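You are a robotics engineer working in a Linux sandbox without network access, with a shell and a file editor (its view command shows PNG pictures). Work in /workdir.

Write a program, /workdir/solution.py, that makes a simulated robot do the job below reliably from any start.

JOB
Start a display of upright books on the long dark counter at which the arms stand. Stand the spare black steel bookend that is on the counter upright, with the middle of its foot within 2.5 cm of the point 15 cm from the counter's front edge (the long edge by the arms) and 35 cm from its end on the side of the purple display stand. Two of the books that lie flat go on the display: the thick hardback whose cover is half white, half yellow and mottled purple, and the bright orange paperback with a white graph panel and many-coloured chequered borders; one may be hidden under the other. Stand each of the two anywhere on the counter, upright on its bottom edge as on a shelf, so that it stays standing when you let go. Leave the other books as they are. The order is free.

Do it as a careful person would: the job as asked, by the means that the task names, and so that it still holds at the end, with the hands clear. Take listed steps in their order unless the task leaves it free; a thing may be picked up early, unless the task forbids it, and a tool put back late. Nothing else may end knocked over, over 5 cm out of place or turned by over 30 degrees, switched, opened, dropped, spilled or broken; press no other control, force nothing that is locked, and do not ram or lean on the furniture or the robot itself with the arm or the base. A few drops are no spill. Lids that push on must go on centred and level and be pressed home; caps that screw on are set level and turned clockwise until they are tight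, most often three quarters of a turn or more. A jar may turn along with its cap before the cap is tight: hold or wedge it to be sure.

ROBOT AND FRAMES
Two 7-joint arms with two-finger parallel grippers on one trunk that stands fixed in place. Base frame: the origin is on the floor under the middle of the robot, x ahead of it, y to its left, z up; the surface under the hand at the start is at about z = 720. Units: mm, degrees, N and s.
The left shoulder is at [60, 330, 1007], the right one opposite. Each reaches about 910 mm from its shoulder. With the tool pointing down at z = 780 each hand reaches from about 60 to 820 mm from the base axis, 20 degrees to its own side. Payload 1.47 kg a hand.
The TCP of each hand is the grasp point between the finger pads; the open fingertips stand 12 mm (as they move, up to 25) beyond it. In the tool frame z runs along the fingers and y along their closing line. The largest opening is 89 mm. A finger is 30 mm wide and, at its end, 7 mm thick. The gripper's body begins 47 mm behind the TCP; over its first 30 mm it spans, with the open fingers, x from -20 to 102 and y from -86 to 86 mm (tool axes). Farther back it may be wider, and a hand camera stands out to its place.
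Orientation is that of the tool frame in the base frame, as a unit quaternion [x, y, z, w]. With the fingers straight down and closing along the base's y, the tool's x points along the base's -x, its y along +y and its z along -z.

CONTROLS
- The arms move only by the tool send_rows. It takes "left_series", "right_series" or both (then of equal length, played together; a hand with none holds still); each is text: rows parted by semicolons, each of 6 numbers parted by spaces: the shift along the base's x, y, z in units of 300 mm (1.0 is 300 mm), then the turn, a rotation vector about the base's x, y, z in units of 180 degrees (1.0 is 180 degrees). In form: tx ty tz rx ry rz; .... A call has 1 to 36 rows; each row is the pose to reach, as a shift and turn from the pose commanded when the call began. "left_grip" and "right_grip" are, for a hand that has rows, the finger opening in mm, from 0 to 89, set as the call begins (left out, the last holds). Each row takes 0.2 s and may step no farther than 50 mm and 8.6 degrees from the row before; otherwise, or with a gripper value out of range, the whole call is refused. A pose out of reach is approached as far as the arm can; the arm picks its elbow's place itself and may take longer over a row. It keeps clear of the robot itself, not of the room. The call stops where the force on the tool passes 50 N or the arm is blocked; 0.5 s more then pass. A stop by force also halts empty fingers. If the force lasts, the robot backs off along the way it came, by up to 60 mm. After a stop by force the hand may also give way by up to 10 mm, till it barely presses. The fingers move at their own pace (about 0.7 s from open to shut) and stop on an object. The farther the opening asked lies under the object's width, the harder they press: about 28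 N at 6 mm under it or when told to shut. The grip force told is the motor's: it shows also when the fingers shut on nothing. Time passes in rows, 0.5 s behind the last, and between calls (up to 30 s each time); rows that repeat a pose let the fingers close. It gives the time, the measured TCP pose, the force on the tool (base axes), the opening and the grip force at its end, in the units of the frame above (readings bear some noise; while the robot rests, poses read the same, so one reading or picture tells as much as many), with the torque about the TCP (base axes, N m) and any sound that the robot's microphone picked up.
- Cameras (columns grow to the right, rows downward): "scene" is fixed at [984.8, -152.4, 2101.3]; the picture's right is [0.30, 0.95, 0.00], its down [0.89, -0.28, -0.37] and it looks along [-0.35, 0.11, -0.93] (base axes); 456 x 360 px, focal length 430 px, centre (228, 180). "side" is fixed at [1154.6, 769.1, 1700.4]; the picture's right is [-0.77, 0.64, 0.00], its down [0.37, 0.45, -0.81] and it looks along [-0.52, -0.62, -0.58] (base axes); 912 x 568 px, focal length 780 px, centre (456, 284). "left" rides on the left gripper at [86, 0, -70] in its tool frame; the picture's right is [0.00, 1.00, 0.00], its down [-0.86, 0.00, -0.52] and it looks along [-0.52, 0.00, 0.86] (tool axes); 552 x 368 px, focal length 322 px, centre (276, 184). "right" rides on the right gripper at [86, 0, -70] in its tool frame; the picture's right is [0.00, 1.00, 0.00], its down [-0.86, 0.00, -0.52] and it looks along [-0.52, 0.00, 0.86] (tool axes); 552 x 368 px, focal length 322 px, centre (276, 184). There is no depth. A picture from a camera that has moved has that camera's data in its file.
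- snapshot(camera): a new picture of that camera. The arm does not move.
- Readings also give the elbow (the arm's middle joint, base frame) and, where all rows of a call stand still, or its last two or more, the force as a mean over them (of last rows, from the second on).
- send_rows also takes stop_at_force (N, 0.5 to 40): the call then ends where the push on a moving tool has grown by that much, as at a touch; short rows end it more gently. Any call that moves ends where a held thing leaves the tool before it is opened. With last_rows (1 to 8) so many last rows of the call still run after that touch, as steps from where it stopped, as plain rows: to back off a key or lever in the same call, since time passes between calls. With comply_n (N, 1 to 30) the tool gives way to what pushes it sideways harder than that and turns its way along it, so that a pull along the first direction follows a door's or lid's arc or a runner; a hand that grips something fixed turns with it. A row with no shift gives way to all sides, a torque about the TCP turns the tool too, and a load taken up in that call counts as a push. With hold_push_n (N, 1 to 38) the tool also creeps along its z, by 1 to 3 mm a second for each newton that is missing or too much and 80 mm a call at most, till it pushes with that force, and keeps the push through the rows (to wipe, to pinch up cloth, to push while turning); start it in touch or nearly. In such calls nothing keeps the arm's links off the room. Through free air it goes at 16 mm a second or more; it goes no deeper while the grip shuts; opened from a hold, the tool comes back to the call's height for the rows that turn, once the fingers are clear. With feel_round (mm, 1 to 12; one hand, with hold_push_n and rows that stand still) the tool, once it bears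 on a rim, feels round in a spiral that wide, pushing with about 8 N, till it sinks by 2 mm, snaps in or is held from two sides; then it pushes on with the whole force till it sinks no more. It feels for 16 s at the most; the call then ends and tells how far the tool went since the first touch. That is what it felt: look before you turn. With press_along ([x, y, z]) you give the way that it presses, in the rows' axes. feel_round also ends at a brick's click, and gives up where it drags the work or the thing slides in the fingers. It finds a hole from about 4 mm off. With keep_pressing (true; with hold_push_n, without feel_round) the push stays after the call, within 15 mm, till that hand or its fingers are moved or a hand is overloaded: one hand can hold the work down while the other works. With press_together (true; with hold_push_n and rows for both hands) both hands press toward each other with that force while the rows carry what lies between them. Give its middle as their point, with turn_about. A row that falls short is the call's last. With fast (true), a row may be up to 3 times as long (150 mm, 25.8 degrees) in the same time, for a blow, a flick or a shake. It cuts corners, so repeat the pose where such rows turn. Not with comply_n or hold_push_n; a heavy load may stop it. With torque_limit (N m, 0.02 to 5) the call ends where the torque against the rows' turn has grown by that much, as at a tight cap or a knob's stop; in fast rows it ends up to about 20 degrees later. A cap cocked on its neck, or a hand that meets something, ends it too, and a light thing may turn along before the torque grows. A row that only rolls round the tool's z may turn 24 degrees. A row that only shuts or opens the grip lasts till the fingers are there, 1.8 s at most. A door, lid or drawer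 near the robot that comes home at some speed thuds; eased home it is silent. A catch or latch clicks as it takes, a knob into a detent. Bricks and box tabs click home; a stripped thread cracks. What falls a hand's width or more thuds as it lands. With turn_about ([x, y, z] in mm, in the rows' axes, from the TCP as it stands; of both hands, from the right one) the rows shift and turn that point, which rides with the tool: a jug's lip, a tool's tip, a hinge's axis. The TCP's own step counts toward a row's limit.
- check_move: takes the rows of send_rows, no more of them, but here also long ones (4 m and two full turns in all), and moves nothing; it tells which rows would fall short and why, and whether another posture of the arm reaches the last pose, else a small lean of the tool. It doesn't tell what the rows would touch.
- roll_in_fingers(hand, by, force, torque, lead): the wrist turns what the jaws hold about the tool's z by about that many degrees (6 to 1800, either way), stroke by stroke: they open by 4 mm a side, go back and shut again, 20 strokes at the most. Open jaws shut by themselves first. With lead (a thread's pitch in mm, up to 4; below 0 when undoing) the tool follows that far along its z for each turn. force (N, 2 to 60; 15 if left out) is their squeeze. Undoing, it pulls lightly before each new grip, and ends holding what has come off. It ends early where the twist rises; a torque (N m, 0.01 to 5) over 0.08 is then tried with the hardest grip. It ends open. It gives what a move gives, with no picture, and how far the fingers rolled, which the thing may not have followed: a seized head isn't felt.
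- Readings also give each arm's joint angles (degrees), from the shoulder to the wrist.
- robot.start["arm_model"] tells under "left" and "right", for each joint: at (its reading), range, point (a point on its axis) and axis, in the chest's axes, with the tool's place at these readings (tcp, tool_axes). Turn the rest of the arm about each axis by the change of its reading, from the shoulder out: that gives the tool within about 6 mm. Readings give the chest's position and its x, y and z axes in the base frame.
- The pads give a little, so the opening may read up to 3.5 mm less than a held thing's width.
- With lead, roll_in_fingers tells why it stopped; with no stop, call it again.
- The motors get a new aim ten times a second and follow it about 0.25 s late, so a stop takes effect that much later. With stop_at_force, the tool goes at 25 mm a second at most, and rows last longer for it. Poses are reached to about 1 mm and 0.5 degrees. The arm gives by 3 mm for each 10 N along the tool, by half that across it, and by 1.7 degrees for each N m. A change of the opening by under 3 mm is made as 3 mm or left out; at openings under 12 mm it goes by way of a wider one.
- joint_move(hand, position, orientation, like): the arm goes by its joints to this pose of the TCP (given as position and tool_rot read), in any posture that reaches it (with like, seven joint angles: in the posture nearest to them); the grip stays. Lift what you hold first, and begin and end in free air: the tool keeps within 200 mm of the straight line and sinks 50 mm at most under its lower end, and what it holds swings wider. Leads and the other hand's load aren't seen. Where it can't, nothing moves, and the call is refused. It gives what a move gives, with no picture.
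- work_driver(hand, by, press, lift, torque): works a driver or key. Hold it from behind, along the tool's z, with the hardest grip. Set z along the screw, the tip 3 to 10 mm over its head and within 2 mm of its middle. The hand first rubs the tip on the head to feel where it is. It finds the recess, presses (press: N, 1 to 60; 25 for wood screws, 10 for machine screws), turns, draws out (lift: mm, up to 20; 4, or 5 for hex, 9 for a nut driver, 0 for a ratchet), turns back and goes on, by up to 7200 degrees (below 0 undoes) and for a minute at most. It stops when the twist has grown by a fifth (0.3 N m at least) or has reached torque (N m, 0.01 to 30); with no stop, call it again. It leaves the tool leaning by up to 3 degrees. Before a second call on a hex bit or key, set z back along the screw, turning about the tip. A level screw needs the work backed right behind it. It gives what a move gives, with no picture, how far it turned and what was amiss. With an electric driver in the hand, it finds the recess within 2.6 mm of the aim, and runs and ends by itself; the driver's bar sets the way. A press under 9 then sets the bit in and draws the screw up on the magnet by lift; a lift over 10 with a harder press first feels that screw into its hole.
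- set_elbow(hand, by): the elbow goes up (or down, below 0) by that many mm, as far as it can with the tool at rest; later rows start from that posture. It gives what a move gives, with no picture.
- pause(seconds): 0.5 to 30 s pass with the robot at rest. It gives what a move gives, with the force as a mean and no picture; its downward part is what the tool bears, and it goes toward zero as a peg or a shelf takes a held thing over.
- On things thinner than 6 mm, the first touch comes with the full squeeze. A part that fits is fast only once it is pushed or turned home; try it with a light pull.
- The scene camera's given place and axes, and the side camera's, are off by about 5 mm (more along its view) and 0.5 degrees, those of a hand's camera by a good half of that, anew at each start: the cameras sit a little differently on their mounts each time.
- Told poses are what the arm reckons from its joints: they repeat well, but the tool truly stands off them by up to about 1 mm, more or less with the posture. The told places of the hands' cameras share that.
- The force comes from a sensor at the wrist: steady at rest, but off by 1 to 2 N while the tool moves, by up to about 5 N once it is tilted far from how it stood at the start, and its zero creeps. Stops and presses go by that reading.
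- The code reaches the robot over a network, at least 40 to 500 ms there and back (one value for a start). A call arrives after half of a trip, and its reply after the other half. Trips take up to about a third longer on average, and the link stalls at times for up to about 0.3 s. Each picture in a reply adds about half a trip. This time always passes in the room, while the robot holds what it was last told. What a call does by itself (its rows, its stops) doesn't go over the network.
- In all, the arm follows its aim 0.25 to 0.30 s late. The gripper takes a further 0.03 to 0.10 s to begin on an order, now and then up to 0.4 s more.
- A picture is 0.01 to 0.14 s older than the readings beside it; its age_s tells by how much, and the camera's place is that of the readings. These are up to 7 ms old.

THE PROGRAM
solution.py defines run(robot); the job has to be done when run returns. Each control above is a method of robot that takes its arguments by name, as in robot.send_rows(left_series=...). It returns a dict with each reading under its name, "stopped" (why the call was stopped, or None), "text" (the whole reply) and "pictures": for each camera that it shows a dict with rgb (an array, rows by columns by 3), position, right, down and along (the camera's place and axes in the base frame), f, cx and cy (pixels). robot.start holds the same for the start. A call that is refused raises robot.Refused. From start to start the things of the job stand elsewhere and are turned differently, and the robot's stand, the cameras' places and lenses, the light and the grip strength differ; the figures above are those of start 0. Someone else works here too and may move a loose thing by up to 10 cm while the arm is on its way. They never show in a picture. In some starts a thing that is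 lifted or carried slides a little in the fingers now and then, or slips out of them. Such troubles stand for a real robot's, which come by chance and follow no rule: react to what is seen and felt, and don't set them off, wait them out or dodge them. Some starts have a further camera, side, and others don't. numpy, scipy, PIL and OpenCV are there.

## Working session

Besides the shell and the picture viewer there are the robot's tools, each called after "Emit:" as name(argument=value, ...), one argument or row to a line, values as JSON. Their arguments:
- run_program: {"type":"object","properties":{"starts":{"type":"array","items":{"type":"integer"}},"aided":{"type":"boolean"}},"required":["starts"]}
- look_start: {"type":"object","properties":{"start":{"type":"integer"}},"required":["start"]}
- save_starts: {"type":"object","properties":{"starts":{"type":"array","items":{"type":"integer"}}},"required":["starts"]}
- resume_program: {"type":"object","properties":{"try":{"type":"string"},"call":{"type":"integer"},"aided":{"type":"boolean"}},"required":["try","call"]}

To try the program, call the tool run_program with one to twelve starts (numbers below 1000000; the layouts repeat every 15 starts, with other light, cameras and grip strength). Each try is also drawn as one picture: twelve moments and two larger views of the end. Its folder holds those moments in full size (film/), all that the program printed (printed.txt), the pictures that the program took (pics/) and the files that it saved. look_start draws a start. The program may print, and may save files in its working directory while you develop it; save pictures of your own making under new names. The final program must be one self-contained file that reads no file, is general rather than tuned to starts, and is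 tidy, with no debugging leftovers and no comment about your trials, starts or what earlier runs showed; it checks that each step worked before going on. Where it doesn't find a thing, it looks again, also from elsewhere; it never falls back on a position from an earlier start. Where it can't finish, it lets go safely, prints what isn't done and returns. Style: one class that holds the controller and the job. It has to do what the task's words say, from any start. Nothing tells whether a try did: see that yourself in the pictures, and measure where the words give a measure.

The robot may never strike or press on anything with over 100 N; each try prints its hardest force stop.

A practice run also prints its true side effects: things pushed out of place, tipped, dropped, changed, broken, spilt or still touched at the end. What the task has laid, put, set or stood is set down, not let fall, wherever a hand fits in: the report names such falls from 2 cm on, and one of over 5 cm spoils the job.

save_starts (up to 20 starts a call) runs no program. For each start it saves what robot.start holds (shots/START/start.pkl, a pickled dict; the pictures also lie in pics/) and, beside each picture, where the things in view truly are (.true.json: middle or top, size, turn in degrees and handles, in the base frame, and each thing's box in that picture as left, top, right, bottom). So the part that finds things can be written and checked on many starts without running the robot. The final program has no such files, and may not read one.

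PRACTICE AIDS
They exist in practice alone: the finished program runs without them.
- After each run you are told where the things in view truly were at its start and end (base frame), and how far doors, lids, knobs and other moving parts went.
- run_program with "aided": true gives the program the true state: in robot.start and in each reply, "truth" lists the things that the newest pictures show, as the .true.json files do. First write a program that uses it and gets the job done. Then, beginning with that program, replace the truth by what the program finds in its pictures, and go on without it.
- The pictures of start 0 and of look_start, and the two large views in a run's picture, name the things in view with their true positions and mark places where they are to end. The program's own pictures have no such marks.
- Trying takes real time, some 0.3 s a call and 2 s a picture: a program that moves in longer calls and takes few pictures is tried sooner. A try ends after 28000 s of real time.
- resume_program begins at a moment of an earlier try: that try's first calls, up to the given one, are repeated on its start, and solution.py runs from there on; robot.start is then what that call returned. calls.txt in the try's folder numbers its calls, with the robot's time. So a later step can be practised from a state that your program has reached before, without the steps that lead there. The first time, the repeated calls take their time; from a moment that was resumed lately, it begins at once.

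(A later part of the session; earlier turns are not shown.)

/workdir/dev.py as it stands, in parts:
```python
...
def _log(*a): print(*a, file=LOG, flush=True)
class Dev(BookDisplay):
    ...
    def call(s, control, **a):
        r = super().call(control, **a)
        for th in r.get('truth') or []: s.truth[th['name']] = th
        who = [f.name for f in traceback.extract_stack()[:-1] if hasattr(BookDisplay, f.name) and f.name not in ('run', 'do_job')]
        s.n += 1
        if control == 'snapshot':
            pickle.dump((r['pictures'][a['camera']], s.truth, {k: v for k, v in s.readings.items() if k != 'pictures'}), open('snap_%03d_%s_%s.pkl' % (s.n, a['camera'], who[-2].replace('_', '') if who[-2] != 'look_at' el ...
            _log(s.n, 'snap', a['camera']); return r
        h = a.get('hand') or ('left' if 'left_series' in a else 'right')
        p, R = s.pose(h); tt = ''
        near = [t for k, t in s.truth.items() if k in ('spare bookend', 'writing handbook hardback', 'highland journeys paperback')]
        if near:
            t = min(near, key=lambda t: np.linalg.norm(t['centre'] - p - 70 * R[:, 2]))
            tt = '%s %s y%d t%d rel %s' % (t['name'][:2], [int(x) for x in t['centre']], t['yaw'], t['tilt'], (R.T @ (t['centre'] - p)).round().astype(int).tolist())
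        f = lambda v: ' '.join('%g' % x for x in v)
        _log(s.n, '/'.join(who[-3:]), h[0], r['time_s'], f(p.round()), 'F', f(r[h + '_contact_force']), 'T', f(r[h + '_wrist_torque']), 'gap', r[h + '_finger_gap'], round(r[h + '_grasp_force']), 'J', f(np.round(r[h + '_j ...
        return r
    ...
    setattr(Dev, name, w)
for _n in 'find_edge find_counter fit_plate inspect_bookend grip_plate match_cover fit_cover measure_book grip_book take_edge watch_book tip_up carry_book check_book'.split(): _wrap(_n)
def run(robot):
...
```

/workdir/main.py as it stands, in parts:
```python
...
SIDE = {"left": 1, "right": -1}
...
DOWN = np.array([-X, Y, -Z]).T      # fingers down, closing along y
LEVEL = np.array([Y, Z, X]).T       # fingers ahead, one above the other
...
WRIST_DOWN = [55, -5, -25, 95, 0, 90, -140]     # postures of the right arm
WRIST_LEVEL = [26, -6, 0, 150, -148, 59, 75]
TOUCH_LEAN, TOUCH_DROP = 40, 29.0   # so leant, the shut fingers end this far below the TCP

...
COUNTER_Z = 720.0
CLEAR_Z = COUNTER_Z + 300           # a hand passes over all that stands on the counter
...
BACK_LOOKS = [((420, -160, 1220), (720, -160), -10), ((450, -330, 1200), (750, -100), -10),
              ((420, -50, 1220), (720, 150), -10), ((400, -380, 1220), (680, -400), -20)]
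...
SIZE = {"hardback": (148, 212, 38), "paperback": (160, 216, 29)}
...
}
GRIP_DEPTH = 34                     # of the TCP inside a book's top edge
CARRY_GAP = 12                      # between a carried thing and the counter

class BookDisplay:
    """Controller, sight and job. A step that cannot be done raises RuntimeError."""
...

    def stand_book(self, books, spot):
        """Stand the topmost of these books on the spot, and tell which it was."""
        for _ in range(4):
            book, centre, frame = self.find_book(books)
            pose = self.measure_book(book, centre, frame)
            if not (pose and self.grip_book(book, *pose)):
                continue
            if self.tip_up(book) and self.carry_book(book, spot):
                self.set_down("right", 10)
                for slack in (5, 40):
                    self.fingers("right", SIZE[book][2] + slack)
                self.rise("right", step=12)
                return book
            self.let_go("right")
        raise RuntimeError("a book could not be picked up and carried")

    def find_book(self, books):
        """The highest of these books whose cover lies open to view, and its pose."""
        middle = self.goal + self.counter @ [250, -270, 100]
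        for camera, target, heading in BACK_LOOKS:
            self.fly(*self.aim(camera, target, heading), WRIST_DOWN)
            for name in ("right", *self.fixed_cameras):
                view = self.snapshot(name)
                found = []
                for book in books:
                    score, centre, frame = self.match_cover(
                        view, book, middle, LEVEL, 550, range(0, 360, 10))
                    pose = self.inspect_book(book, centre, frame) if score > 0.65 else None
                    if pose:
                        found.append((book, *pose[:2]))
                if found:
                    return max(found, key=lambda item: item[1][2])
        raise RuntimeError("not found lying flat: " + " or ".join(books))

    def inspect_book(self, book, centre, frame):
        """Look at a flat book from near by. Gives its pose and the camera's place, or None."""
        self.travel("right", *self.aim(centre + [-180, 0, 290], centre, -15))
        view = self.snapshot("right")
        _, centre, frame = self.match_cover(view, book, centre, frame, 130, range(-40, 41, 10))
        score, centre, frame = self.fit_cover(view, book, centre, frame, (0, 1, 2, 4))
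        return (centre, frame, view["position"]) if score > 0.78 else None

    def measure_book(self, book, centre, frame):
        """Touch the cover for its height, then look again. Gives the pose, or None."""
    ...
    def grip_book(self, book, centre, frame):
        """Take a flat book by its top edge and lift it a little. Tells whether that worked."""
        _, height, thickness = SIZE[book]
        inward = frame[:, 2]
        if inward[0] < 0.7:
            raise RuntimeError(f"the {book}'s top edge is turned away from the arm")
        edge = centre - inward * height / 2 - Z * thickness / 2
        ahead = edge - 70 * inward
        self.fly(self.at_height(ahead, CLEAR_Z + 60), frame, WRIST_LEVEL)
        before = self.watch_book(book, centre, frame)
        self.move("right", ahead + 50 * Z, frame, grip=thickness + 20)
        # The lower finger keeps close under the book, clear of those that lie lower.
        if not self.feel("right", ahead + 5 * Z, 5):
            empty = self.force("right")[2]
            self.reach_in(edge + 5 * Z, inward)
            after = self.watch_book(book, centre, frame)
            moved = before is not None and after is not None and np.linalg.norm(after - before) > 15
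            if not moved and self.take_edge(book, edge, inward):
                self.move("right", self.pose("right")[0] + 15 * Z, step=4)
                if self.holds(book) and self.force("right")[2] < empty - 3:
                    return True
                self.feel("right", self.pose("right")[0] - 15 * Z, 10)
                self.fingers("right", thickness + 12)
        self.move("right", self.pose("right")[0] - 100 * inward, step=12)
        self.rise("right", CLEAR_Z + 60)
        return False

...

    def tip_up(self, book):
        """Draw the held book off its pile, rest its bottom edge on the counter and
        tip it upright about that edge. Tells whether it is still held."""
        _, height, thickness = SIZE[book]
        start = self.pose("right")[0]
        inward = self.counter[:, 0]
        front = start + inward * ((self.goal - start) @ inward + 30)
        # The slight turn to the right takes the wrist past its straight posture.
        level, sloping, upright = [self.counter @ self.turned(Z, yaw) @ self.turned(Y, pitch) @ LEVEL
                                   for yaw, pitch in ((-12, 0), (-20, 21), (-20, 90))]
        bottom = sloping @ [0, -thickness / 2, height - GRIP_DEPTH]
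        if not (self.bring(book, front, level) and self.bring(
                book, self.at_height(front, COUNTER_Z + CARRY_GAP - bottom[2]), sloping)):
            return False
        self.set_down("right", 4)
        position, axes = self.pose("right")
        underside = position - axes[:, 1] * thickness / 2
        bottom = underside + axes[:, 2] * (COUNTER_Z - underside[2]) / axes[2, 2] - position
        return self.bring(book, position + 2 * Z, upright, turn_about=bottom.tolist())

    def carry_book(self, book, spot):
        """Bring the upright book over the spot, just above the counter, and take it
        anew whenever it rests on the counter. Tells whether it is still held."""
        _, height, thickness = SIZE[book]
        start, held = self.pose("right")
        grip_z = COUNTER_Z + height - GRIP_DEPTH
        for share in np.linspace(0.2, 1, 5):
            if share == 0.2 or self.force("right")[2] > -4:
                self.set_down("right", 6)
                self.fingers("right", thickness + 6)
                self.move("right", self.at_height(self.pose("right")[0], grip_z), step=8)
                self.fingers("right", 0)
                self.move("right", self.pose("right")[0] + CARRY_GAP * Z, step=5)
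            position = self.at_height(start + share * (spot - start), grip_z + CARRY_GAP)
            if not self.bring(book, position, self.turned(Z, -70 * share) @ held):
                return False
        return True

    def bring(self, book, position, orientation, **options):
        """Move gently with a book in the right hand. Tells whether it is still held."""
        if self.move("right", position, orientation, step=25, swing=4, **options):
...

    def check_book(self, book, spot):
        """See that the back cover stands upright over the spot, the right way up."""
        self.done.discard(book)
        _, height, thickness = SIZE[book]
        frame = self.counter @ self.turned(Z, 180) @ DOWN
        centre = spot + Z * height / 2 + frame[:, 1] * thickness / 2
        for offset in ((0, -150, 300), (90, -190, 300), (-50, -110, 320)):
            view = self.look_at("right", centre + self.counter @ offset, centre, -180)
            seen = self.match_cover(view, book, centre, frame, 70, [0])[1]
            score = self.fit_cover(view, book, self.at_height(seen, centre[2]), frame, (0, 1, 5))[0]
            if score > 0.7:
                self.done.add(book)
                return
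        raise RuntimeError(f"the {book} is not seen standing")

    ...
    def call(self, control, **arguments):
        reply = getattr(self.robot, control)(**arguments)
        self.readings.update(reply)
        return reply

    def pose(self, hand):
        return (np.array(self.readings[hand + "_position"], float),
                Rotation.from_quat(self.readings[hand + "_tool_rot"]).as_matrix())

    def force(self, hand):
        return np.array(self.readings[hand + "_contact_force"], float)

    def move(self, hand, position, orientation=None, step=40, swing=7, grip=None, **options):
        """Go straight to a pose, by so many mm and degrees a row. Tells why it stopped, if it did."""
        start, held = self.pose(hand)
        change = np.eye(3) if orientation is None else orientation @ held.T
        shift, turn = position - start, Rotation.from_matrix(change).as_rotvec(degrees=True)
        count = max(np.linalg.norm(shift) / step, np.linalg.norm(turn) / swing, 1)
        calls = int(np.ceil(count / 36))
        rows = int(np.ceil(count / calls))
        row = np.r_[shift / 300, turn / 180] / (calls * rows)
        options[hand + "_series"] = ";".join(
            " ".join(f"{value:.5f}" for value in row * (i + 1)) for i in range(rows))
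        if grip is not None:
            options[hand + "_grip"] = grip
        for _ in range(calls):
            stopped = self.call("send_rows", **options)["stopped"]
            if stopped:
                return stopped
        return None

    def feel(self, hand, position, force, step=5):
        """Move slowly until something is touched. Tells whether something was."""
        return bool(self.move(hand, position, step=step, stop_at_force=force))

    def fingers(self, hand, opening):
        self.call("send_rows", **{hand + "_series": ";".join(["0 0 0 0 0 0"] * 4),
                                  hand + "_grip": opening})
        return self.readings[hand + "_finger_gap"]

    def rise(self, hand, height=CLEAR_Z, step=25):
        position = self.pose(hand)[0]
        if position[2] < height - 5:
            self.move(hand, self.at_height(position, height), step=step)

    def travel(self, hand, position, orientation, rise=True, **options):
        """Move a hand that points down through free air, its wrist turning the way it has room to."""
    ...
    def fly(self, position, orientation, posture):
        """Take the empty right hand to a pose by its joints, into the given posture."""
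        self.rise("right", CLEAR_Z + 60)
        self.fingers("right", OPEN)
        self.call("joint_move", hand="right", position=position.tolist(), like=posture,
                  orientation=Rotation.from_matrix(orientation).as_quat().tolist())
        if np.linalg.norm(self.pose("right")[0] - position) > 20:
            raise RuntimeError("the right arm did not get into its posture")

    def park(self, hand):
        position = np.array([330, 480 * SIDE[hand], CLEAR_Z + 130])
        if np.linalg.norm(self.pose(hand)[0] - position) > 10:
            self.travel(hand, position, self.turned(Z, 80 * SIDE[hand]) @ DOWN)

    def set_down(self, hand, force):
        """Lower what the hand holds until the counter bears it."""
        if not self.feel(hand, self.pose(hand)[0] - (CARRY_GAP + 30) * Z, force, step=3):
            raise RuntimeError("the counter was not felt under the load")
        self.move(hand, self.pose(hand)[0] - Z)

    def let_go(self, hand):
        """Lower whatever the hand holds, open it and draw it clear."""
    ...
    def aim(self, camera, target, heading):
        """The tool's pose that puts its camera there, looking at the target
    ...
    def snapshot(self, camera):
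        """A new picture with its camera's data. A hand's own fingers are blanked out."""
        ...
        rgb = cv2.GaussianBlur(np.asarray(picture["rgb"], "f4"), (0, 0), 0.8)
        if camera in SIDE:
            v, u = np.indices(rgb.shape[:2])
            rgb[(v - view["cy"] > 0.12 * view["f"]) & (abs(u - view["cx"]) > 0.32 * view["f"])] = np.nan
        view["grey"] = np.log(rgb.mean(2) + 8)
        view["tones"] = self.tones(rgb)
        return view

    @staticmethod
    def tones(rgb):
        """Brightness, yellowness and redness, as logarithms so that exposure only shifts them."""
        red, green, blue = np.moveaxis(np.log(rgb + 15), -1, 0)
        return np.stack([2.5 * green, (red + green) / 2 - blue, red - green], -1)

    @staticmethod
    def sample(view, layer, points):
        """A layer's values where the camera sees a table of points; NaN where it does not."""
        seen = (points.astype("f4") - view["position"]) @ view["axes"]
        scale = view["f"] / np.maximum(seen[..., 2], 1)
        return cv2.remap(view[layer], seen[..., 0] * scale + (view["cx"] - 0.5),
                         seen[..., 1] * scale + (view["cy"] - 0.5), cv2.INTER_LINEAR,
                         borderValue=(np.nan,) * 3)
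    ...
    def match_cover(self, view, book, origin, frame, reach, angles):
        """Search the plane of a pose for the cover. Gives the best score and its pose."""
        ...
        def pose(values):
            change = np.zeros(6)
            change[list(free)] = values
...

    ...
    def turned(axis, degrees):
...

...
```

View /workdir/runs/012_start117/film.png

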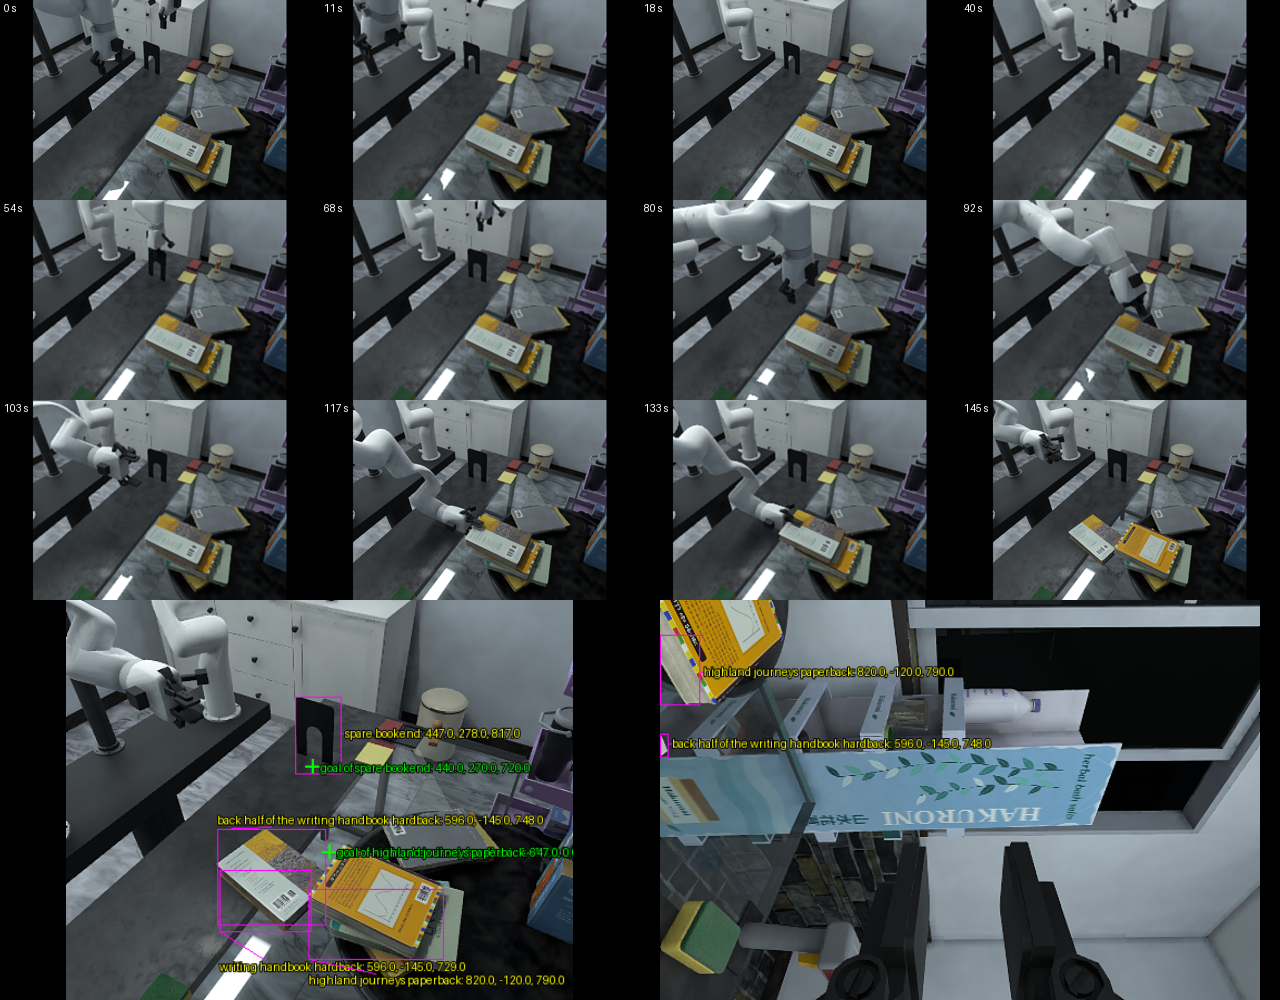

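```bash
cd /workdir && tail -3 runs/012_start118/calls.txt; grep -h "grip_book/fly r" runs/012_*/log.txt | awk '{s="";f=0;for(i=1;i<=NF;i++){if($i=="J")f=i}; for(i=5;i<=7;i++)s=s" "$i; s=s" |"; for(i=f+1;i<=f+7;i++)s=s" "$i; print s}' | sort -n | head -30; cat main.py > solution.py; cat >> solution.py <<'E'

def run(robot):
    s = BookDisplay.__new__(BookDisplay); s.robot = robot; s.readings = dict(robot.start)
    np.set_printoptions(precision=0, suppress=True)
    p0, R0 = s.pose("right")
    def tr(tag, p, like=WRIST_LEVEL):
        try:
            s.call("joint_move", hand="right", position=list(map(float, p)), like=like, orientation=Rotation.from_matrix(LEVEL).as_quat().tolist())
            print(tag, 'ok', np.array(s.readings['right_joint angles']))
            s.fly(p0, R0, [31, 21, -24, 74, 15, 84, -162]); print('  back', np.array(s.readings['right_joint angles']))
        except robot.Refused as e: print(tag, e)
    for x in (538, 542, 546, 550):
        tr('x%d' % x, (x, -167, 1080))
    tr('high', (542, -167, 1130)); tr('low', (542, -167, 1040)); tr('right', (542, -230, 1080))
    s.travel("right", p0, s.turned(Z, -60) @ R0); tr('turned', (542, -167, 1080))
    s.park("right"); tr('park', (542, -167, 1080))
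E
```

```text
102 201.9 s snapshot
103 203.4 s send_rows
104 205.0 s send_rows
 498 -174 1080 | 29 -29 2 156 -135 46 56
 500 -172 1080 | 30 -28 1 156 -134 48 55
 502 -176 1080 | 30 -28 0 156 -135 47 56
 503 -224 1079 | 23 -33 -3 158 -147 41 62
 539 -167 1080 | 26 -20 2 149 -139 46 60
 542 -169 1079 | 24 -20 3 148 -139 46 60
 550 -222 1080 | 26 -23 -8 150 -151 43 65
 550 -223 1080 | 26 -23 -8 150 -151 43 65
 552 -229 1080 | 25 -23 -8 150 -153 42 66
 554 -127 1080 | 23 -14 10 143 -133 49 58
 554 -175 1080 | 28 -18 -3 147 -143 46 61
 555 -225 1080 | 26 -22 -8 150 -152 42 65
 555 -230 1080 | 33 -23 -17 150 -158 42 66
 558 -174 1080 | 27 -17 -1 146 -142 46 62
 590 -215 1080 | 25 -14 -8 143 -153 43 67
 592 -215 1081 | 22 -14 -4 142 -152 42 68
 593 -223 1080 | 27 -14 -11 142 -155 42 68
 594 -119 1080 | 24 -6 7 136 -136 49 58
 595 -169 1080 | 26 -10 -2 139 -146 45 64
 596 -218 1080 | 27 -13 -10 142 -153 42 67
 598 -167 1080 | 31 -9 -7 139 -144 46 62
 603 -124 1080 | 26 -5 4 134 -138 48 59
```

Emit:
resume_program(
  try="012_start118",
  call=104,
)

```text
start 118: the program ran to its end; ended at 300 s after 28 calls; force stops 0; side effects: none; picture: runs/013_start118/film.png
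truly, at the start (base frame, mm): spare bookend middle [288.0, 288.0, 817.0], turned 58.0 degrees; table top top [547.0, -50.0, 720.0], turned -90.0 degrees; writing handbook hardback middle [679.0, -175.0, 821.0], turned 90.0 degrees; highland journeys paperback middle [720.0, -170.0, 790.0], turned 90.0 degrees; slip pad middle [498.0, 350.0, 724.0], turned 2.0 degrees; back half of the writing handbook hardback middle [679.0, -175.0, 840.0], turned to -0.0 degrees (shut 0.0, open 178.0); ink pad middle [484.0, 490.0, 727.0], turned -90.0 degrees; ink pad lid middle [558.0, 490.0, 723.0], turned to 178.0 degrees (shut 0.0, open 178.0); back half of the highland journeys paperback middle [720.0, -170.0, 805.0], turned to -0.0 degrees (shut 0.0, open 178.0); rubber stamp middle [630.0, 510.0, 759.0], turned -80.0 degrees; back half of the world letters paperback middle [768.0, 71.0, 761.0], turned to -0.0 degrees (shut 0.0, open 178.0); world letters paperback middle [768.0, 71.0, 754.0], turned -48.0 degrees; back half of the business basics paperback middle [767.0, -165.0, 776.0], turned to -0.0 degrees (shut 0.0, open 178.0); back half of the hundred years paperback middle [749.0, -163.0, 753.0], turned to -0.0 degrees (shut 0.0, open 178.0); front half of the home almanac paperback middle [782.0, 108.0, 730.0], turned to -0.0 degrees (shut 0.0, open 178.0); business basics paperback middle [768.0, -166.0, 765.0], turned -80.0 degrees
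truly, at the end (base frame, mm): spare bookend middle [342.0, 225.0, 817.0], turned 90.0 degrees; table top top [547.0, -50.0, 720.0], turned -90.0 degrees; writing handbook hardback middle [340.0, 83.0, 826.0], turned 0.0 degrees; highland journeys paperback middle [720.0, -170.0, 790.0], turned 90.0 degrees; back half of the highland journeys paperback middle [720.0, -170.0, 805.0], turned to -0.0 degrees (shut 0.0, open 178.0); back half of the business basics paperback middle [767.0, -165.0, 777.0], turned to -0.0 degrees (shut 0.0, open 178.0); business basics paperback middle [768.0, -166.0, 765.0], turned -80.0 degrees; back half of the hundred years paperback middle [749.0, -163.0, 753.0], turned to -0.0 degrees (shut 0.0, open 178.0); hundred years paperback middle [749.0, -163.0, 740.0], turned -120.0 degrees; front half of the school diaries paperback middle [771.0, -118.0, 730.0], turned to -0.0 degrees (shut 0.0, open 178.0); school diaries paperback middle [771.0, -118.0, 723.0], turned -65.0 degrees; back half of the world letters paperback middle [768.0, 71.0, 761.0], turned to -0.0 degrees (shut 0.0, open 178.0); world letters paperback middle [768.0, 71.0, 754.0], turned -48.0 degrees; back half of the writing handbook hardback middle [340.0, 64.0, 826.0], turned to -0.0 degrees (shut 0.0, open 178.0)
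truly, parts that move: back half of the writing handbook hardback turns from 0 (shut) to 178 (open) degrees: -0 at the start, -0 to -0 on the way, -0 at the end; ink pad lid turns from 0 (shut) to 178 (open) degrees: 178 at the start, 178 to 178 on the way, 178 at the end; back half of the highland journeys paperback turns from 0 (shut) to 178 (open) degrees: -0 at the start, -0 to -0 on the way, -0 at the end; back half of the world letters paperback turns from 0 (shut) to 178 (open) degrees: -0 at the start, -0 to -0 on the way, -0 at the end; back half of the business basics paperback turns from 0 (shut) to 178 (open) degrees: -0 at the start, -0 to -0 on the way, -0 at the end; back half of the hundred years paperback turns from 0 (shut) to 178 (open) degrees: -0 at the start, -0 to -0 on the way, -0 at the end; front half of the home almanac paperback turns from 0 (shut) to 178 (open) degrees: -0 at the start, -0 to -0 on the way, -0 at the end; barcode scanner trigger turns from 0 (shut) to 12 (open) degrees: -0 at the start, -0 to -0 on the way, -0 at the end
x538 ok [  26.  -20.    2.  149. -139.   46.   60.]
  back [  28.   21.  -20.   74.   13.   84. -161.]
x542 ok [  25.  -20.    2.  148. -140.   46.   60.]
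  back [  28.   21.  -20.   73.   13.   84. -161.]
x546 ok [  25.  -19.    3.  148. -140.   46.   61.]
  back [  27.   20.  -19.   74.   13.   84. -160.]
x550 ok [  26.  -18.    1.  147. -141.   46.   61.]
  back [  28.   21.  -20.   74.   13.   84. -161.]
high it found no way there; nothing moved
low ok [  26.  -14.    3.  151. -143.   53.   66.]
low it found no way there; nothing moved
right ok [  22.  -25.   -5.  152. -153.   41.   67.]
  back [  28.   20.  -20.   74.   13.   84. -161.]
turned ok [  26.  -20.    2.  148. -139.   46.   60.]
  back [  28.   20.  -20.   74.   13.   84. -161.]
park ok [  25.  -20.    2.  148. -140.   46.   60.]
  back [  28.   21.  -20.   73.   14.   84. -161.]
```

```bash
cd /workdir && python - <<'E'
s=open('main.py').read()
a=s.index('    def move(self'); b=s.index('    def feel(self')
s=s[:a]+'''    def follow(self, paths, **options):
        """Play a list of poses for each hand named. Tells why it stopped, if it did."""
        origins = {hand: self.pose(hand) for hand in paths}
        for first in range(0, max(map(len, paths.values())), 36):
            for hand, path in paths.items():
                (start, held), part = origins[hand], path[first:first + 36]
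                rows = [np.r_[(position - start) / 300, self.turn_of(orientation @ held.T) / 180]
                        for position, orientation in part]
                options[hand + "_series"] = ";".join(" ".join(map("{:.5f}".format, row)) for row in rows)
                origins[hand] = part[-1]
            stopped = self.call("send_rows", **options)["stopped"]
            if stopped:
                return stopped
        return None

    def line(self, start, end, step=40, swing=7):
        """The poses that lead straight from one pose to another, so many mm and degrees apart."""
        shift, turn = end[0] - start[0], self.turn_of(end[1] @ start[1].T)
        count = int(max(np.linalg.norm(shift) / step, np.linalg.norm(turn) / swing)) + 1
        return [(start[0] + share * shift, self.turned(turn, share) @ start[1])
                for share in np.arange(1, count + 1) / count]

    def move(self, hand, position, orientation=None, step=40, swing=7, grip=None, **options):
        """Go straight to a pose. Tells why it stopped, if it did."""
        start = self.pose(hand)
        end = position, start[1] if orientation is None else orientation
        if grip is not None:
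            options[hand + "_grip"] = grip
        return self.follow({hand: self.line(start, end, step, swing)}, **options)

'''+s[b:]
s=s.replace('''        self.call("send_rows", **{hand + "_series": ";".join(["0 0 0 0 0 0"] * 4),
                                  hand + "_grip": opening})
''','''        self.follow({hand: [self.pose(hand)] * 4}, **{hand + "_grip": opening})
''')
s=s.replace('''    @staticmethod
    def at_height''','''    @staticmethod
    def turn_of(matrix):
        return Rotation.from_matrix(matrix).as_rotvec(degrees=True)

    @staticmethod
    def at_height''')
a=s.index('        self.call("joint_move"'); b=s.index('    def park(')
s=s[:a]+'''        for _ in range(6):
            try:
                self.call("joint_move", hand="right", position=position.tolist(), like=posture,
                          orientation=Rotation.from_matrix(orientation).as_quat().tolist())
            except self.robot.Refused:
                # No way was found from here; seek one from a little farther aside.
                self.move("right", self.pose("right")[0] + [0, -50, 15])
            if np.linalg.norm(self.pose("right")[0] - position) < 20:
                return
        raise RuntimeError("the right arm did not get into its posture")

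'''+s[b:]
open('main.py','w').write(s)
E
cat > e4.py <<'E'

def run(robot):
    s = Dev.__new__(Dev); s.robot = robot; s.readings = dict(robot.start); s.counter = np.eye(3); s.goal = np.array([443., 275, 720])
    s.fly(*s.aim(*BACK_LOOKS[0]), WRIST_DOWN); s.snapshot("right")
    book = "hardback"; width, height, thickness = SIZE[book]
    t = s.truth['writing handbook hardback']; centre = np.array(t['centre'], float); frame = s.turned(Z, t['yaw'] - 90)
    def hands(middle, axes, half):
        return {h: (middle + sd * half * axes[:, 1], axes @ s.turned(Z, 90 * sd) @ s.turned(Y, 25) @ DOWN) for h, sd in SIDE.items()}
    def both(seq, **o):
        ps = [hands(*q) for q in seq]
        r = s.follow({h: [p[h] for p in ps] for h in SIDE}, **o)
        _log('     R', s.pose('right')[0].round(), s.force('right'), s.readings['right_joint angles'], 'L', np.round(s.readings['left_joint angles']), r, s.truth['back half of the writing handbook hardback'].get('angle'))
    pinch = s.at_height(centre - frame[:, 0] * (height / 2 - 20), COUNTER_Z + 32)
    half = width / 2 + 24
    for h in SIDE:
        s.travel(h, *hands(s.at_height(pinch, CLEAR_Z), frame, half + 25)[h]); s.fingers(h, 0)
    both([(s.at_height(pinch, z), frame, half + 25) for z in np.linspace(CLEAR_Z, pinch[2], 12)[1:]])
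    both([(pinch, frame, half + d) for d in np.linspace(25, -6, 8)[1:]])
    s.snapshot("scene")
    p1 = np.array([s.goal[0] - 30, pinch[1] + 20, pinch[2] + 30])
    both([(p, R, half) for p, R in s.line((pinch, frame), (pinch + 30 * Z, frame), 6)])
    both([(p, R, half) for p, R in s.line((pinch + 30 * Z, frame), (p1, np.eye(3)), 12, 2)])
    r = height - 20; a0 = np.degrees(np.arcsin(30 / r)); pivot = s.at_height(p1 + X * r * np.cos(np.radians(a0)), pinch[2])
    for A, B in ((a0, 35), (35, 60), (60, 90)):
        both([(pivot + s.turned(Y, a) @ [-r, 0, 0] + np.sin(np.radians(a)) * np.array([16, 0, -16]) * (a - a0) / (90 - a0), np.eye(3), half) for a in np.linspace(A, B, 8)[1:]])
        s.snapshot("scene")
    top = (s.pose('left')[0] + s.pose('right')[0]) / 2
    both([(top, np.eye(3), half + d) for d in np.linspace(0, 40, 8)[1:]])
    s.snapshot("scene")
E
cat main.py dev.py e4.py > solution.py
```

```text
(no output)
```

Emit:
resume_program(
  try="012_start117",
  call=70,
  aided=true,
)

```text
start 117: the program crashed; ended at 152 s after 3 calls; force stops 0; side effects: none; picture: runs/014_start117/film.png
truly, at the start (base frame, mm): spare bookend middle [374.0, 334.0, 817.0], turned -98.0 degrees; table top top [647.0, 0.0, 720.0], turned -90.0 degrees; writing handbook hardback middle [779.0, -125.0, 821.0], turned 90.0 degrees; highland journeys paperback middle [820.0, -120.0, 790.0], turned 90.0 degrees; slip pad middle [598.0, 400.0, 724.0], turned 2.0 degrees; back half of the writing handbook hardback middle [779.0, -125.0, 840.0], turned to -0.0 degrees (shut 0.0, open 178.0); ink pad middle [584.0, 540.0, 727.0], turned -90.0 degrees; back half of the highland journeys paperback middle [820.0, -120.0, 805.0], turned to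 -0.0 degrees (shut 0.0, open 178.0); ink pad lid middle [658.0, 540.0, 723.0], turned to 178.0 degrees (shut 0.0, open 178.0)
truly, at the end (base frame, mm): spare bookend middle [447.0, 278.0, 817.0], turned -90.0 degrees; table top top [647.0, 0.0, 720.0], turned -90.0 degrees; writing handbook hardback middle [596.0, -145.0, 729.0], turned 78.0 degrees; highland journeys paperback middle [820.0, -120.0, 790.0], turned 90.0 degrees; back half of the writing handbook hardback middle [596.0, -145.0, 748.0], turned to -0.0 degrees (shut 0.0, open 178.0)
truly, parts that move: back half of the writing handbook hardback turns from 0 (shut) to 178 (open) degrees: -0 at the start, -0 to -0 on the way, -0 at the end; back half of the highland journeys paperback turns from 0 (shut) to 178 (open) degrees: -0 at the start, -0 to -0 on the way, -0 at the end; ink pad lid turns from 0 (shut) to 178 (open) degrees: 178 at the start, 178 to 178 on the way, 178 at the end; barcode scanner trigger turns from 0 (shut) to 12 (open) degrees: -0 at the start, -0 to -0 on the way, -0 at the end; back half of the business basics paperback turns from 0 (shut) to 178 (open) degrees: -0 at the start, -0 to -0 on the way, -0 at the end; back half of the hundred years paperback turns from 0 (shut) to 178 (open) degrees: -0 at the start, -0 to -0 on the way, -0 at the end; front half of the school diaries paperback turns from 0 (shut) to 178 (open) degrees: -0 at the start, -0 to -0 on the way, -0 at the end; back half of the world letters paperback turns from 0 (shut) to 178 (open) degrees: -0 at the start, -0 to -0 on the way, -0 at the end
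Traceback (most recent call last):
  File "solution.py", line 720, in run
    s.fly(*s.aim(*BACK_LOOKS[0]), WRIST_DOWN); s.snapshot("right")
                                               ~~~~~~~~~~^^^^^^^^^
  File "solution.py", line 532, in snapshot
    picture = self.call("snapshot", camera=camera)["pictures"][camera]
              ~~~~~~~~~^^^^^^^^^^^^^^^^^^^^^^^^^^^
  File "solution.py", line 694, in call
    pickle.dump((r['pictures'][a['camera']], s.truth, {k: v for k, v in s.readings.items() if k != 'pictures'}), open('snap_%03d_%s_%s.pkl' % (s.n, a['camera'], who[-2].replace('_', '') if who[-2] != 'look_at' else who[-3].replace('_', '')), 'wb'))
                                                                                                                                                                                             ~~~^^^^
IndexError: list index out of range
```

```bash
cd /workdir && sed -i "s/who = \[f.name for f in traceback/who = ['', '', 'x'] + [f.name for f in traceback/" dev.py && cat main.py dev.py e4.py > solution.py
```

```text
(no output)
```

Emit:
resume_program(
  try="012_start117",
  call=70,
  aided=true,
)

```text
start 117: the program ran to its end; ended at 187 s after 20 calls; force stops 0; side effects: none; picture: runs/015_start117/film.png
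truly, at the start (base frame, mm): spare bookend middle [374.0, 334.0, 817.0], turned -98.0 degrees; table top top [647.0, 0.0, 720.0], turned -90.0 degrees; writing handbook hardback middle [779.0, -125.0, 821.0], turned 90.0 degrees; highland journeys paperback middle [820.0, -120.0, 790.0], turned 90.0 degrees; slip pad middle [598.0, 400.0, 724.0], turned 2.0 degrees; back half of the writing handbook hardback middle [779.0, -125.0, 840.0], turned to -0.0 degrees (shut 0.0, open 178.0); ink pad middle [584.0, 540.0, 727.0], turned -90.0 degrees; back half of the highland journeys paperback middle [820.0, -120.0, 805.0], turned to -0.0 degrees (shut 0.0, open 178.0); ink pad lid middle [658.0, 540.0, 723.0], turned to 178.0 degrees (shut 0.0, open 178.0)
truly, at the end (base frame, mm): spare bookend middle [447.0, 278.0, 817.0], turned -90.0 degrees; table top top [647.0, 0.0, 720.0], turned -90.0 degrees; writing handbook hardback middle [621.0, -109.0, 826.0], turned 89.0 degrees; highland journeys paperback middle [820.0, -120.0, 790.0], turned 90.0 degrees; back half of the writing handbook hardback middle [640.0, -109.0, 827.0], turned to -0.0 degrees (shut 0.0, open 178.0); back half of the highland journeys paperback middle [820.0, -120.0, 805.0], turned to -0.0 degrees (shut 0.0, open 178.0); sponge middle [580.0, -470.0, 736.0]; back half of the world letters paperback middle [868.0, 121.0, 761.0], turned to -0.0 degrees (shut 0.0, open 178.0); back half of the hundred years paperback middle [849.0, -113.0, 753.0], turned to -0.0 degrees (shut 0.0, open 178.0); back half of the business basics paperback middle [867.0, -115.0, 777.0], turned to -0.0 degrees (shut 0.0, open 178.0); world letters paperback middle [868.0, 121.0, 754.0], turned -48.0 degrees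; business basics paperback middle [868.0, -116.0, 765.0], turned -80.0 degrees; hundred years paperback middle [849.0, -113.0, 740.0], turned -120.0 degrees; front half of the school diaries paperback middle [871.0, -68.0, 730.0], turned to -0.0 degrees (shut 0.0, open 178.0); school diaries paperback middle [871.0, -68.0, 723.0], turned -65.0 degrees; barcode scanner middle [625.0, -575.0, 816.0], turned -90.0 degrees
truly, parts that move: back half of the writing handbook hardback turns from 0 (shut) to 178 (open) degrees: -0 at the start, -0 to 3.8 on the way, -0 at the end; back half of the highland journeys paperback turns from 0 (shut) to 178 (open) degrees: -0 at the start, -0 to -0 on the way, -0 at the end; ink pad lid turns from 0 (shut) to 178 (open) degrees: 178 at the start, 178 to 178 on the way, 178 at the end; back half of the business basics paperback turns from 0 (shut) to 178 (open) degrees: -0 at the start, -0 to -0 on the way, -0 at the end; back half of the hundred years paperback turns from 0 (shut) to 178 (open) degrees: -0 at the start, -0 to -0 on the way, -0 at the end; back half of the world letters paperback turns from 0 (shut) to 178 (open) degrees: -0 at the start, -0 to -0 on the way, -0 at the end; front half of the school diaries paperback turns from 0 (shut) to 178 (open) degrees: -0 at the start, -0 to -0 on the way, -0 at the end; barcode scanner trigger turns from 0 (shut) to 12 (open) degrees: -0 at the start, -0 to -0 on the way, -0 at the end
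```

```bash
cd /workdir && cut -c1-220 runs/015_start117/log.txt | tail -28
```

```text
1 fly/fingers/follow r 147.0 405 -108 1081 F 0.2 -0.3 0.2 T 0.01 0.03 0.02 gap 89.0 0 J 39 -27 25 155 -93 71 43 wr [596, -145, 729] y78 t0 rel [2, -353, 192] 
2 /x/fly r 151.9 505 -166 1150 F -0.2 -0.1 -0.1 T 0.02 -0.03 0 gap 89.0 0 J 32 0 -14 87 4 91 -154 wr [596, -145, 729] y78 t0 rel [-89, 1, 421] 
3 snap right
4 travel/move/follow l 156.7 537 -6 1020 F -0.2 -0.3 -0.1 T 0.03 -0.04 0.01 gap 89.0 0 J 39 15 -15 93 31 68 -88 wr [596, -145, 729] y78 t0 rel [-11, -86, 316] 
5 x/fingers/follow l 159.8 537 -6 1020 F 0 0 -0.2 T -0.02 -0.01 0 gap 0.0 17 J 39 15 -15 94 31 68 -88 wr [596, -145, 729] y78 t0 rel [-11, -87, 316] 
6 travel/move/follow r 163.4 486 -248 1020 F -0.3 -0.2 0.1 T 0.01 -0.05 -0.01 gap 89.0 0 J 19 -14 -18 126 23 63 -87 wr [596, -145, 729] y78 t0 rel [-14, 84, 316] 
7 x/fingers/follow r 165.6 486 -248 1020 F -0.2 0 -0.1 T 0 -0.04 -0.01 gap 0.0 16 J 19 -14 -18 126 23 63 -87 wr [596, -145, 729] y78 t0 rel [-13, 86, 316] 
8 /x/follow l 168.7 538 -7 752 F 0.4 0.2 0.1 T -0.02 0.03 -0.02 gap 0.0 17 J 37 37 -9 105 49 40 -111 wr [596, -145, 729] y78 t0 rel [102, -85, 73] 
     R [ 487. -247.  751.] [-0.4  0.1  0. ] [18.4, 18.1, -13.4, 137.0, 61.1, 32.3, -126.8] L [  37.   37.   -9.  105.   49.   40. -111.] None None
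9 /x/follow l 170.9 533 -31 751 F 0.5 7.5 0.5 T 0.17 0.01 -0.05 gap 0.0 15 J 39 38 -9 104 48 39 -107 wr [596, -145, 729] y78 t0 rel [81, -85, 61] 
     R [ 492. -222.  753.] [-4.3 -8.5  1.7] [23.3, 18.9, -14.6, 135.7, 61.5, 31.5, -123.1] L [  39.   38.   -9.  104.   48.   39. -107.] None None
10 snap scene
11 /x/follow l 173.4 533 -31 780 F 1.7 7.4 -3 T 0.21 -0.04 -0.01 gap 0.0 15 J 40 35 -10 104 46 42 -104 wr [595, -145, 744] y78 t8 rel [75, -84, 74] 
     R [ 492. -223.  780.] [-0.9 -7.5 -2.2] [23.8, 13.9, -15.9, 137.3, 56.6, 32.9, -118.7] L [  40.   35.  -10.  104.   46.   42. -104.] None None
12 /x/follow l 176.0 412 -10 781 F 1.5 9 0.1 T 0.2 -0.02 0.02 gap 0.0 15 J 47 17 -6 133 59 23 -102 wr [499, -111, 736] y88 t4 rel [73, -87, 84] 
     R [ 413. -206.  782.] [-0.6 -9.7 -0.1] [25.2, 4.4, -13.8, 149.0, 52.5, 33.0, -125.0] L [  47.   17.   -6.  133.   59.   23. -102.] None None
13 /x/follow l 178.2 447 -9 859 F -0.9 10.7 -1.6 T 0.22 0.03 -0.03 gap 0.0 14 J 47 10 -11 128 42 33 -88 wr [514, -110, 778] y88 t28 rel [57, -67, 116] 
     R [ 449. -205.  859.] [ -1.3 -10.7  -1.7] [23.1, -3.0, -15.0, 142.0, 36.1, 43.2, -109.3] L [ 47.  10. -11. 128.  42.  33. -88.] None None
14 snap scene
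15 /x/follow l 180.9 516 -10 911 F -1.4 9.3 0.9 T 0.14 0.03 -0.04 gap 0.0 15 J 43 15 -13 113 36 45 -84 wr [551, -111, 808] y87 t51 rel [48, -34, 137] 
     R [ 515. -206.  910.] [-0.7 -9.  -2.3] [21.4, 3.3, -16.1, 125.8, 32.9, 53.3, -105.1] L [ 43.  15. -13. 113.  36.  45. -84.] None None
16 snap scene
17 /x/follow l 183.6 619 -11 930 F 0.8 5.7 0.8 T 0.05 -0.01 0.02 gap 0.0 18 J 37 31 -16 86 37 59 -85 wr [609, -110, 826] y88 t80 rel [45, 10, 137] 
     R [ 621. -207.  931.] [-1.1 -8.9  2.7] [17.0, 21.1, -15.7, 99.0, 34.5, 64.1, -103.9] L [ 37.  31. -16.  86.  37.  59. -85.] None None
18 snap scene
19 /x/follow l 186.3 618 26 930 F -0.1 0.3 0.3 T -0.01 -0.02 0.01 gap 0.0 17 J 34 28 -16 90 37 59 -88 wr [619, -109, 826] y89 t86 rel [77, -1, 152]  click
     R [ 618. -240.  929.] [-0.2  0.4  0. ] [16.5, 21.1, -19.1, 99.4, 35.2, 66.2, -108.4] L [ 34.  28. -16.  90.  37.  59. -88.] None None
20 snap scene
```

```bash
cd /workdir && python - <<'E'
s=open('main.py').read()
a=s.index('    def stand_book(self'); b=s.index('    def inspect_book(self')
s=s[:a]+'''    def stand_book(self, books, spot):
        """Stand the topmost of these books on the spot, and tell which it was."""
        for _ in range(6):
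            book, centre, frame = self.find_book(books)
            _, height, thickness = SIZE[book]
            if frame[0, 2] < 0.7:
                raise RuntimeError(f"the {book}'s top edge is turned away from the arms")
            if centre[2] - frame[2, 2] * height / 2 < COUNTER_Z + thickness + 30:
                upright = self.pinch_up(book, centre, frame)
            else:
                pose = self.measure_book(book, centre, frame)
                if not (pose and self.grip_book(book, *pose)):
                    continue
                upright = self.tip_up(book)
            if upright and self.carry_book(book, spot):
                self.set_down("right", 10)
                for slack in (5, 40):
                    self.fingers("right", thickness + slack)
                self.rise("right", step=12)
                return book
            self.let_go("right")
            books = [book]
        raise RuntimeError("a book could not be picked up and carried")

    def find_book(self, books):
        """The highest of these books whose cover lies open to view, and its pose."""
        for camera, target, heading in BACK_LOOKS:
            self.fly(*self.aim(camera, target, heading), WRIST_DOWN)
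            for name in ("right", *self.fixed_cameras):
                view = self.snapshot(name)
                found = []
                for book in books:
                    score, centre, frame = max((
                        self.match_cover(view, book, self.goal + self.counter @ [250, -270, height],
                                         LEVEL, 550, range(0, 360, 10)) for height in (100, 35)),
                        key=lambda match: match[0])
                    pose = self.inspect_book(book, centre, frame) if score > 0.65 else None
                    if pose:
                        found.append((book, *pose[:2]))
                if found:
                    return max(found, key=lambda item: item[1][2])
        raise RuntimeError("not found lying flat: " + " or ".join(books))

'''+s[b:]
s=s.replace('''        if inward[0] < 0.7:
            raise RuntimeError(f"the {book}'s top edge is turned away from the arm")
''','')
a=s.index('    def tip_up(self'); b=s.index('    def check_book(self')
s=s[:a]+'''    def tip_up(self, book):
        """Draw the held book off its pile, rest its bottom edge on the counter and
        tip it upright about that edge. Tells whether it is still held."""
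        _, height, thickness = SIZE[book]
        start = self.pose("right")
        inward = self.counter[:, 0]
        front = start[0] + inward * ((self.goal - start[0]) @ inward + 30)
        clear = front + 35 * inward, self.pitched(0, -12)
        bottom = self.pitched(21) @ [0, -thickness / 2, height - GRIP_DEPTH]
        low = self.at_height(front, COUNTER_Z + 6 - bottom[2]), self.pitched(21)
        if not self.bring(book, self.line(start, clear, step=22) + self.line(clear, low, swing=6)):
            return False
        for pitch in (50, 90):
            self.set_down("right", 4)
            position, axes = self.pose("right")
            underside = position - axes[:, 1] * thickness / 2
            pivot = underside + axes[:, 2] * (COUNTER_Z - underside[2]) / axes[2, 2]
            turns = self.line((pivot, axes), (pivot + 2 * Z, self.pitched(pitch)), swing=4)
            if not self.bring(book, [(p + r @ axes.T @ (position - pivot), r) for p, r in turns]):
                return False
        return True

    def pitched(self, pitch, yaw=-20):
        """The level hand turned down so far. The yaw keeps its wrist off the straight posture."""
        return self.counter @ self.turned(Z, yaw) @ self.turned(Y, pitch) @ LEVEL

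    def pinch_up(self, book, centre, frame):
        """Stand up a book that has fallen onto the counter: both hands press their
        fingertips on its sides near the top edge, draw it into the open and swing it
        up. Then the right hand takes it from above. Tells whether it holds it."""
        width, height, thickness = SIZE[book]
        heading = self.turned(Z, np.degrees(np.arctan2(frame[1, 2], frame[0, 2])))
        pinch = self.at_height(centre - frame[:, 2] * (height / 2 - 25), COUNTER_Z + PINCH_HEIGHT)
        above = self.at_height(pinch, CLEAR_Z), heading
        for hand in SIDE:
            self.travel(hand, *self.pinching(hand, *above, width + 60))
            self.fingers(hand, 0)
        if not self.move_both(self.line(above, (pinch, heading), step=10), width + 60, stop_at_force=6):
            self.squeeze((pinch, heading), width + 60, width - 24)
            inward = self.counter[:, 0]
            pivot = self.at_height(pinch + inward * ((self.goal - pinch) @ inward + 160), COUNTER_Z)
            # The swing is a little too wide, so that the book ends hanging straight.
            arc = [(pivot + self.counter @ self.turned(Y, angle) @ [18 - height, 0, PINCH_HEIGHT], self.counter)
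                   for angle in range(8, 91, 3)]
            lifted = self.at_height(pinch, arc[0][0][2]), heading
            seated = arc[-1][0] - 15 * Z, self.counter
            self.move_both(self.line((pinch, heading), lifted, step=6)
                           + self.line(lifted, arc[0], step=12, swing=2)
                           + arc + self.line(arc[-1], seated, step=3), width - 24)
            self.squeeze(seated, width - 24, width + 60)
            top = self.at_height(pivot + inward * thickness / 2, COUNTER_Z + height)
        else:
            top = None
        for hand in SIDE:
            self.rise(hand)
        self.park("left")
        if top is None:
            return False
        self.travel("right", top + 50 * Z, self.pitched(90, 0))
        if not self.feel("right", top - GRIP_DEPTH * Z, 3):
            self.fingers("right", 0)
        return self.holds(book)

    def pinching(self, hand, middle, axes, gap):
        """A hand's pose when the shut fingertips of both stand that gap apart about the middle."""
        orientation = axes @ self.turned(Z, 90 * SIDE[hand]) @ self.turned(Y, 25) @ DOWN
        return middle + axes[:, 1] * SIDE[hand] * gap / 2 - orientation @ FINGERTIP, orientation

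    def move_both(self, path, gap, **options):
        return self.follow({hand: [self.pinching(hand, *pose, gap) for pose in path]
                            for hand in SIDE}, **options)

    def squeeze(self, pose, gap, new_gap):
        self.follow({hand: [self.pinching(hand, *pose, g) for g in np.linspace(gap, new_gap, 12)]
                     for hand in SIDE})

    def carry_book(self, book, spot):
        """Bring the upright book over the spot, just above the counter, and take it
        anew whenever it rests on the counter. Tells whether it is still held."""
        _, height, thickness = SIZE[book]
        grip_z = COUNTER_Z + height - GRIP_DEPTH
        end = self.at_height(spot, grip_z + CARRY_GAP), self.pitched(90, -90)
        for number, (position, orientation) in enumerate(self.line(self.pose("right"), end, 80, 20)):
            if number == 0 or self.force("right")[2] > -4:
                self.set_down("right", 6)
                self.fingers("right", thickness + 6)
                self.move("right", self.at_height(self.pose("right")[0], grip_z), step=8)
                self.fingers("right", 0)
                self.move("right", self.pose("right")[0] + CARRY_GAP * Z, step=5)
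            goal = self.at_height(position, end[0][2]), orientation
            if not self.bring(book, self.line(self.pose("right"), goal, step=18, swing=4)):
                return False
        return True

    def bring(self, book, path):
        """Follow a path with a book in the right hand. Tells whether it is still held."""
        stopped = self.follow({"right": path})
        held = self.holds(book, slack=25)   # a book that sags wedges the fingers apart
        if held and stopped:
            raise RuntimeError(f"the {book} could not be carried on")
        return held

    def holds(self, book, slack=5):
        return -5 < self.readings["right_finger_gap"] - SIZE[book][2] < slack

'''+s[b:]
s=s.replace('GRIP_DEPTH = 34 ','GRIP_DEPTH = 38 ')
s=s.replace('''CARRY_GAP = 12 ''','''PINCH_HEIGHT = 16                   # where fingertips press on a book that lies on the counter
CARRY_GAP = 12 ''')
s=s.replace('''TOUCH_LEAN,''','''FINGERTIP = np.array([15.0, 0.0, 25.0])         # the shut fingers' corner on the camera's side
TOUCH_LEAN,''',1)
open('main.py','w').write(s)
d=open('dev.py').read().replace('tip_up carry_book','tip_up pinch_up carry_book').replace("hasattr(BookDisplay, f.name) and f.name not in ('run', 'do_job')","hasattr(BookDisplay, f.name) and f.name not in ('run', 'do_job', 'follow')"); open('dev.py','w').write(d)
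E
grep -n "follow" main.py | head -20
```

```text
420:        return self.follow({hand: [self.pinching(hand, *pose, gap) for pose in path]
424:        self.follow({hand: [self.pinching(hand, *pose, g) for g in np.linspace(gap, new_gap, 12)]
447:        stopped = self.follow({"right": path})
485:    def follow(self, paths, **options):
513:        return self.follow({hand: self.line(start, end, step, swing)}, **options)
520:        self.follow({hand: [self.pose(hand)] * 4}, **{hand + "_grip": opening})
```

```bash
cd /workdir && python - <<'E'
s=open('main.py').read()
a=s.index('    def pinch_up(self'); b=s.index('    def carry_book(self')
s=s[:a]+'''    def pinch_up(self, book, centre, frame):
        """Stand up a book that has fallen onto the counter: both hands press their
        fingertips on its sides near the top edge, draw it into the open and swing it
        up. Then the right hand takes it from above. Tells whether it holds it."""
        width, height, thickness = SIZE[book]
        inward = self.counter[:, 0]
        heading = self.turned(Z, np.degrees(np.arctan2(frame[1, 2], frame[0, 2])))
        pinch = self.at_height(centre - frame[:, 2] * (height / 2 - 25), COUNTER_Z + PINCH_HEIGHT)
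        pivot = self.at_height(pinch + inward * ((self.goal - pinch) @ inward + 160), COUNTER_Z)
        # The swing is a little too wide, so that the book ends hanging straight.
        arc = [(pivot + self.counter @ self.turned(Y, angle) @ [18 - height, 0, PINCH_HEIGHT], self.counter)
               for angle in range(8, 91, 3)]
        above, low, lifted = [(self.at_height(pinch, z), heading) for z in (CLEAR_Z, pinch[2], arc[0][0][2])]
        seated = arc[-1][0] - 15 * Z, self.counter
        path = (self.line(low, lifted, step=6) + self.line(lifted, arc[0], step=12, swing=2)
                + arc + self.line(arc[-1], seated, step=3))
        gaps = np.linspace(width + 60, width - 24, 12)
        for hand in SIDE:
            self.travel(hand, *self.pinching(hand, *above, gaps[0]))
            self.fingers(hand, 0)
        blocked = self.move_both([(*pose, gaps[0]) for pose in self.line(above, low, step=10)], stop_at_force=6)
        if not blocked:
            self.move_both([(*low, gap) for gap in gaps] + [(*pose, gaps[-1]) for pose in path]
                           + [(*seated, gap) for gap in gaps[::-1]])
        for hand in SIDE:
            self.rise(hand)
        self.park("left")
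        return not blocked and self.grip_standing(book, pivot + inward * thickness / 2)

    def pinching(self, hand, middle, axes, gap):
        """A hand's pose when the shut fingertips of both stand that gap apart about the middle."""
        orientation = axes @ self.turned(Z, 90 * SIDE[hand]) @ self.turned(Y, 25) @ DOWN
        return middle + axes[:, 1] * SIDE[hand] * gap / 2 - orientation @ FINGERTIP, orientation

    def move_both(self, steps, **options):
        return self.follow({hand: [self.pinching(hand, *step) for step in steps] for hand in SIDE}, **options)

    def grip_standing(self, book, place):
        top = place + SIZE[book][1] * Z
        self.travel("right", top + 50 * Z, self.pitched(90, 0))
        if not self.feel("right", top - GRIP_DEPTH * Z, 3):
            self.fingers("right", 0)
        return self.holds(book)

'''+s[b:]
open('main.py','w').write(s)
E
cat > e5.py <<'E'

import random
class Drop(Dev):
    """test only: lets each book go once during the level move"""
    dropped = set()
    def bring(s, book, path):
        if book not in s.dropped:
            s.dropped.add(book)
            rnd = random.Random(int(s.readings['time_s'] * 10)); k = len(path) - rnd.randint(0, 8)
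            s.follow({"right": path[:k]}); _log('   > DROP', book, k, len(path))
            s.follow({"right": path[k:] or [path[-1]]}, right_grip=89); s.fingers("right", 0)
            return s.holds(book, 25)
        return super().bring(book, path)
def run(robot):
    Drop(robot).run()
E
cat main.py dev.py e5.py > solution.py
```

```text
(no output)
```

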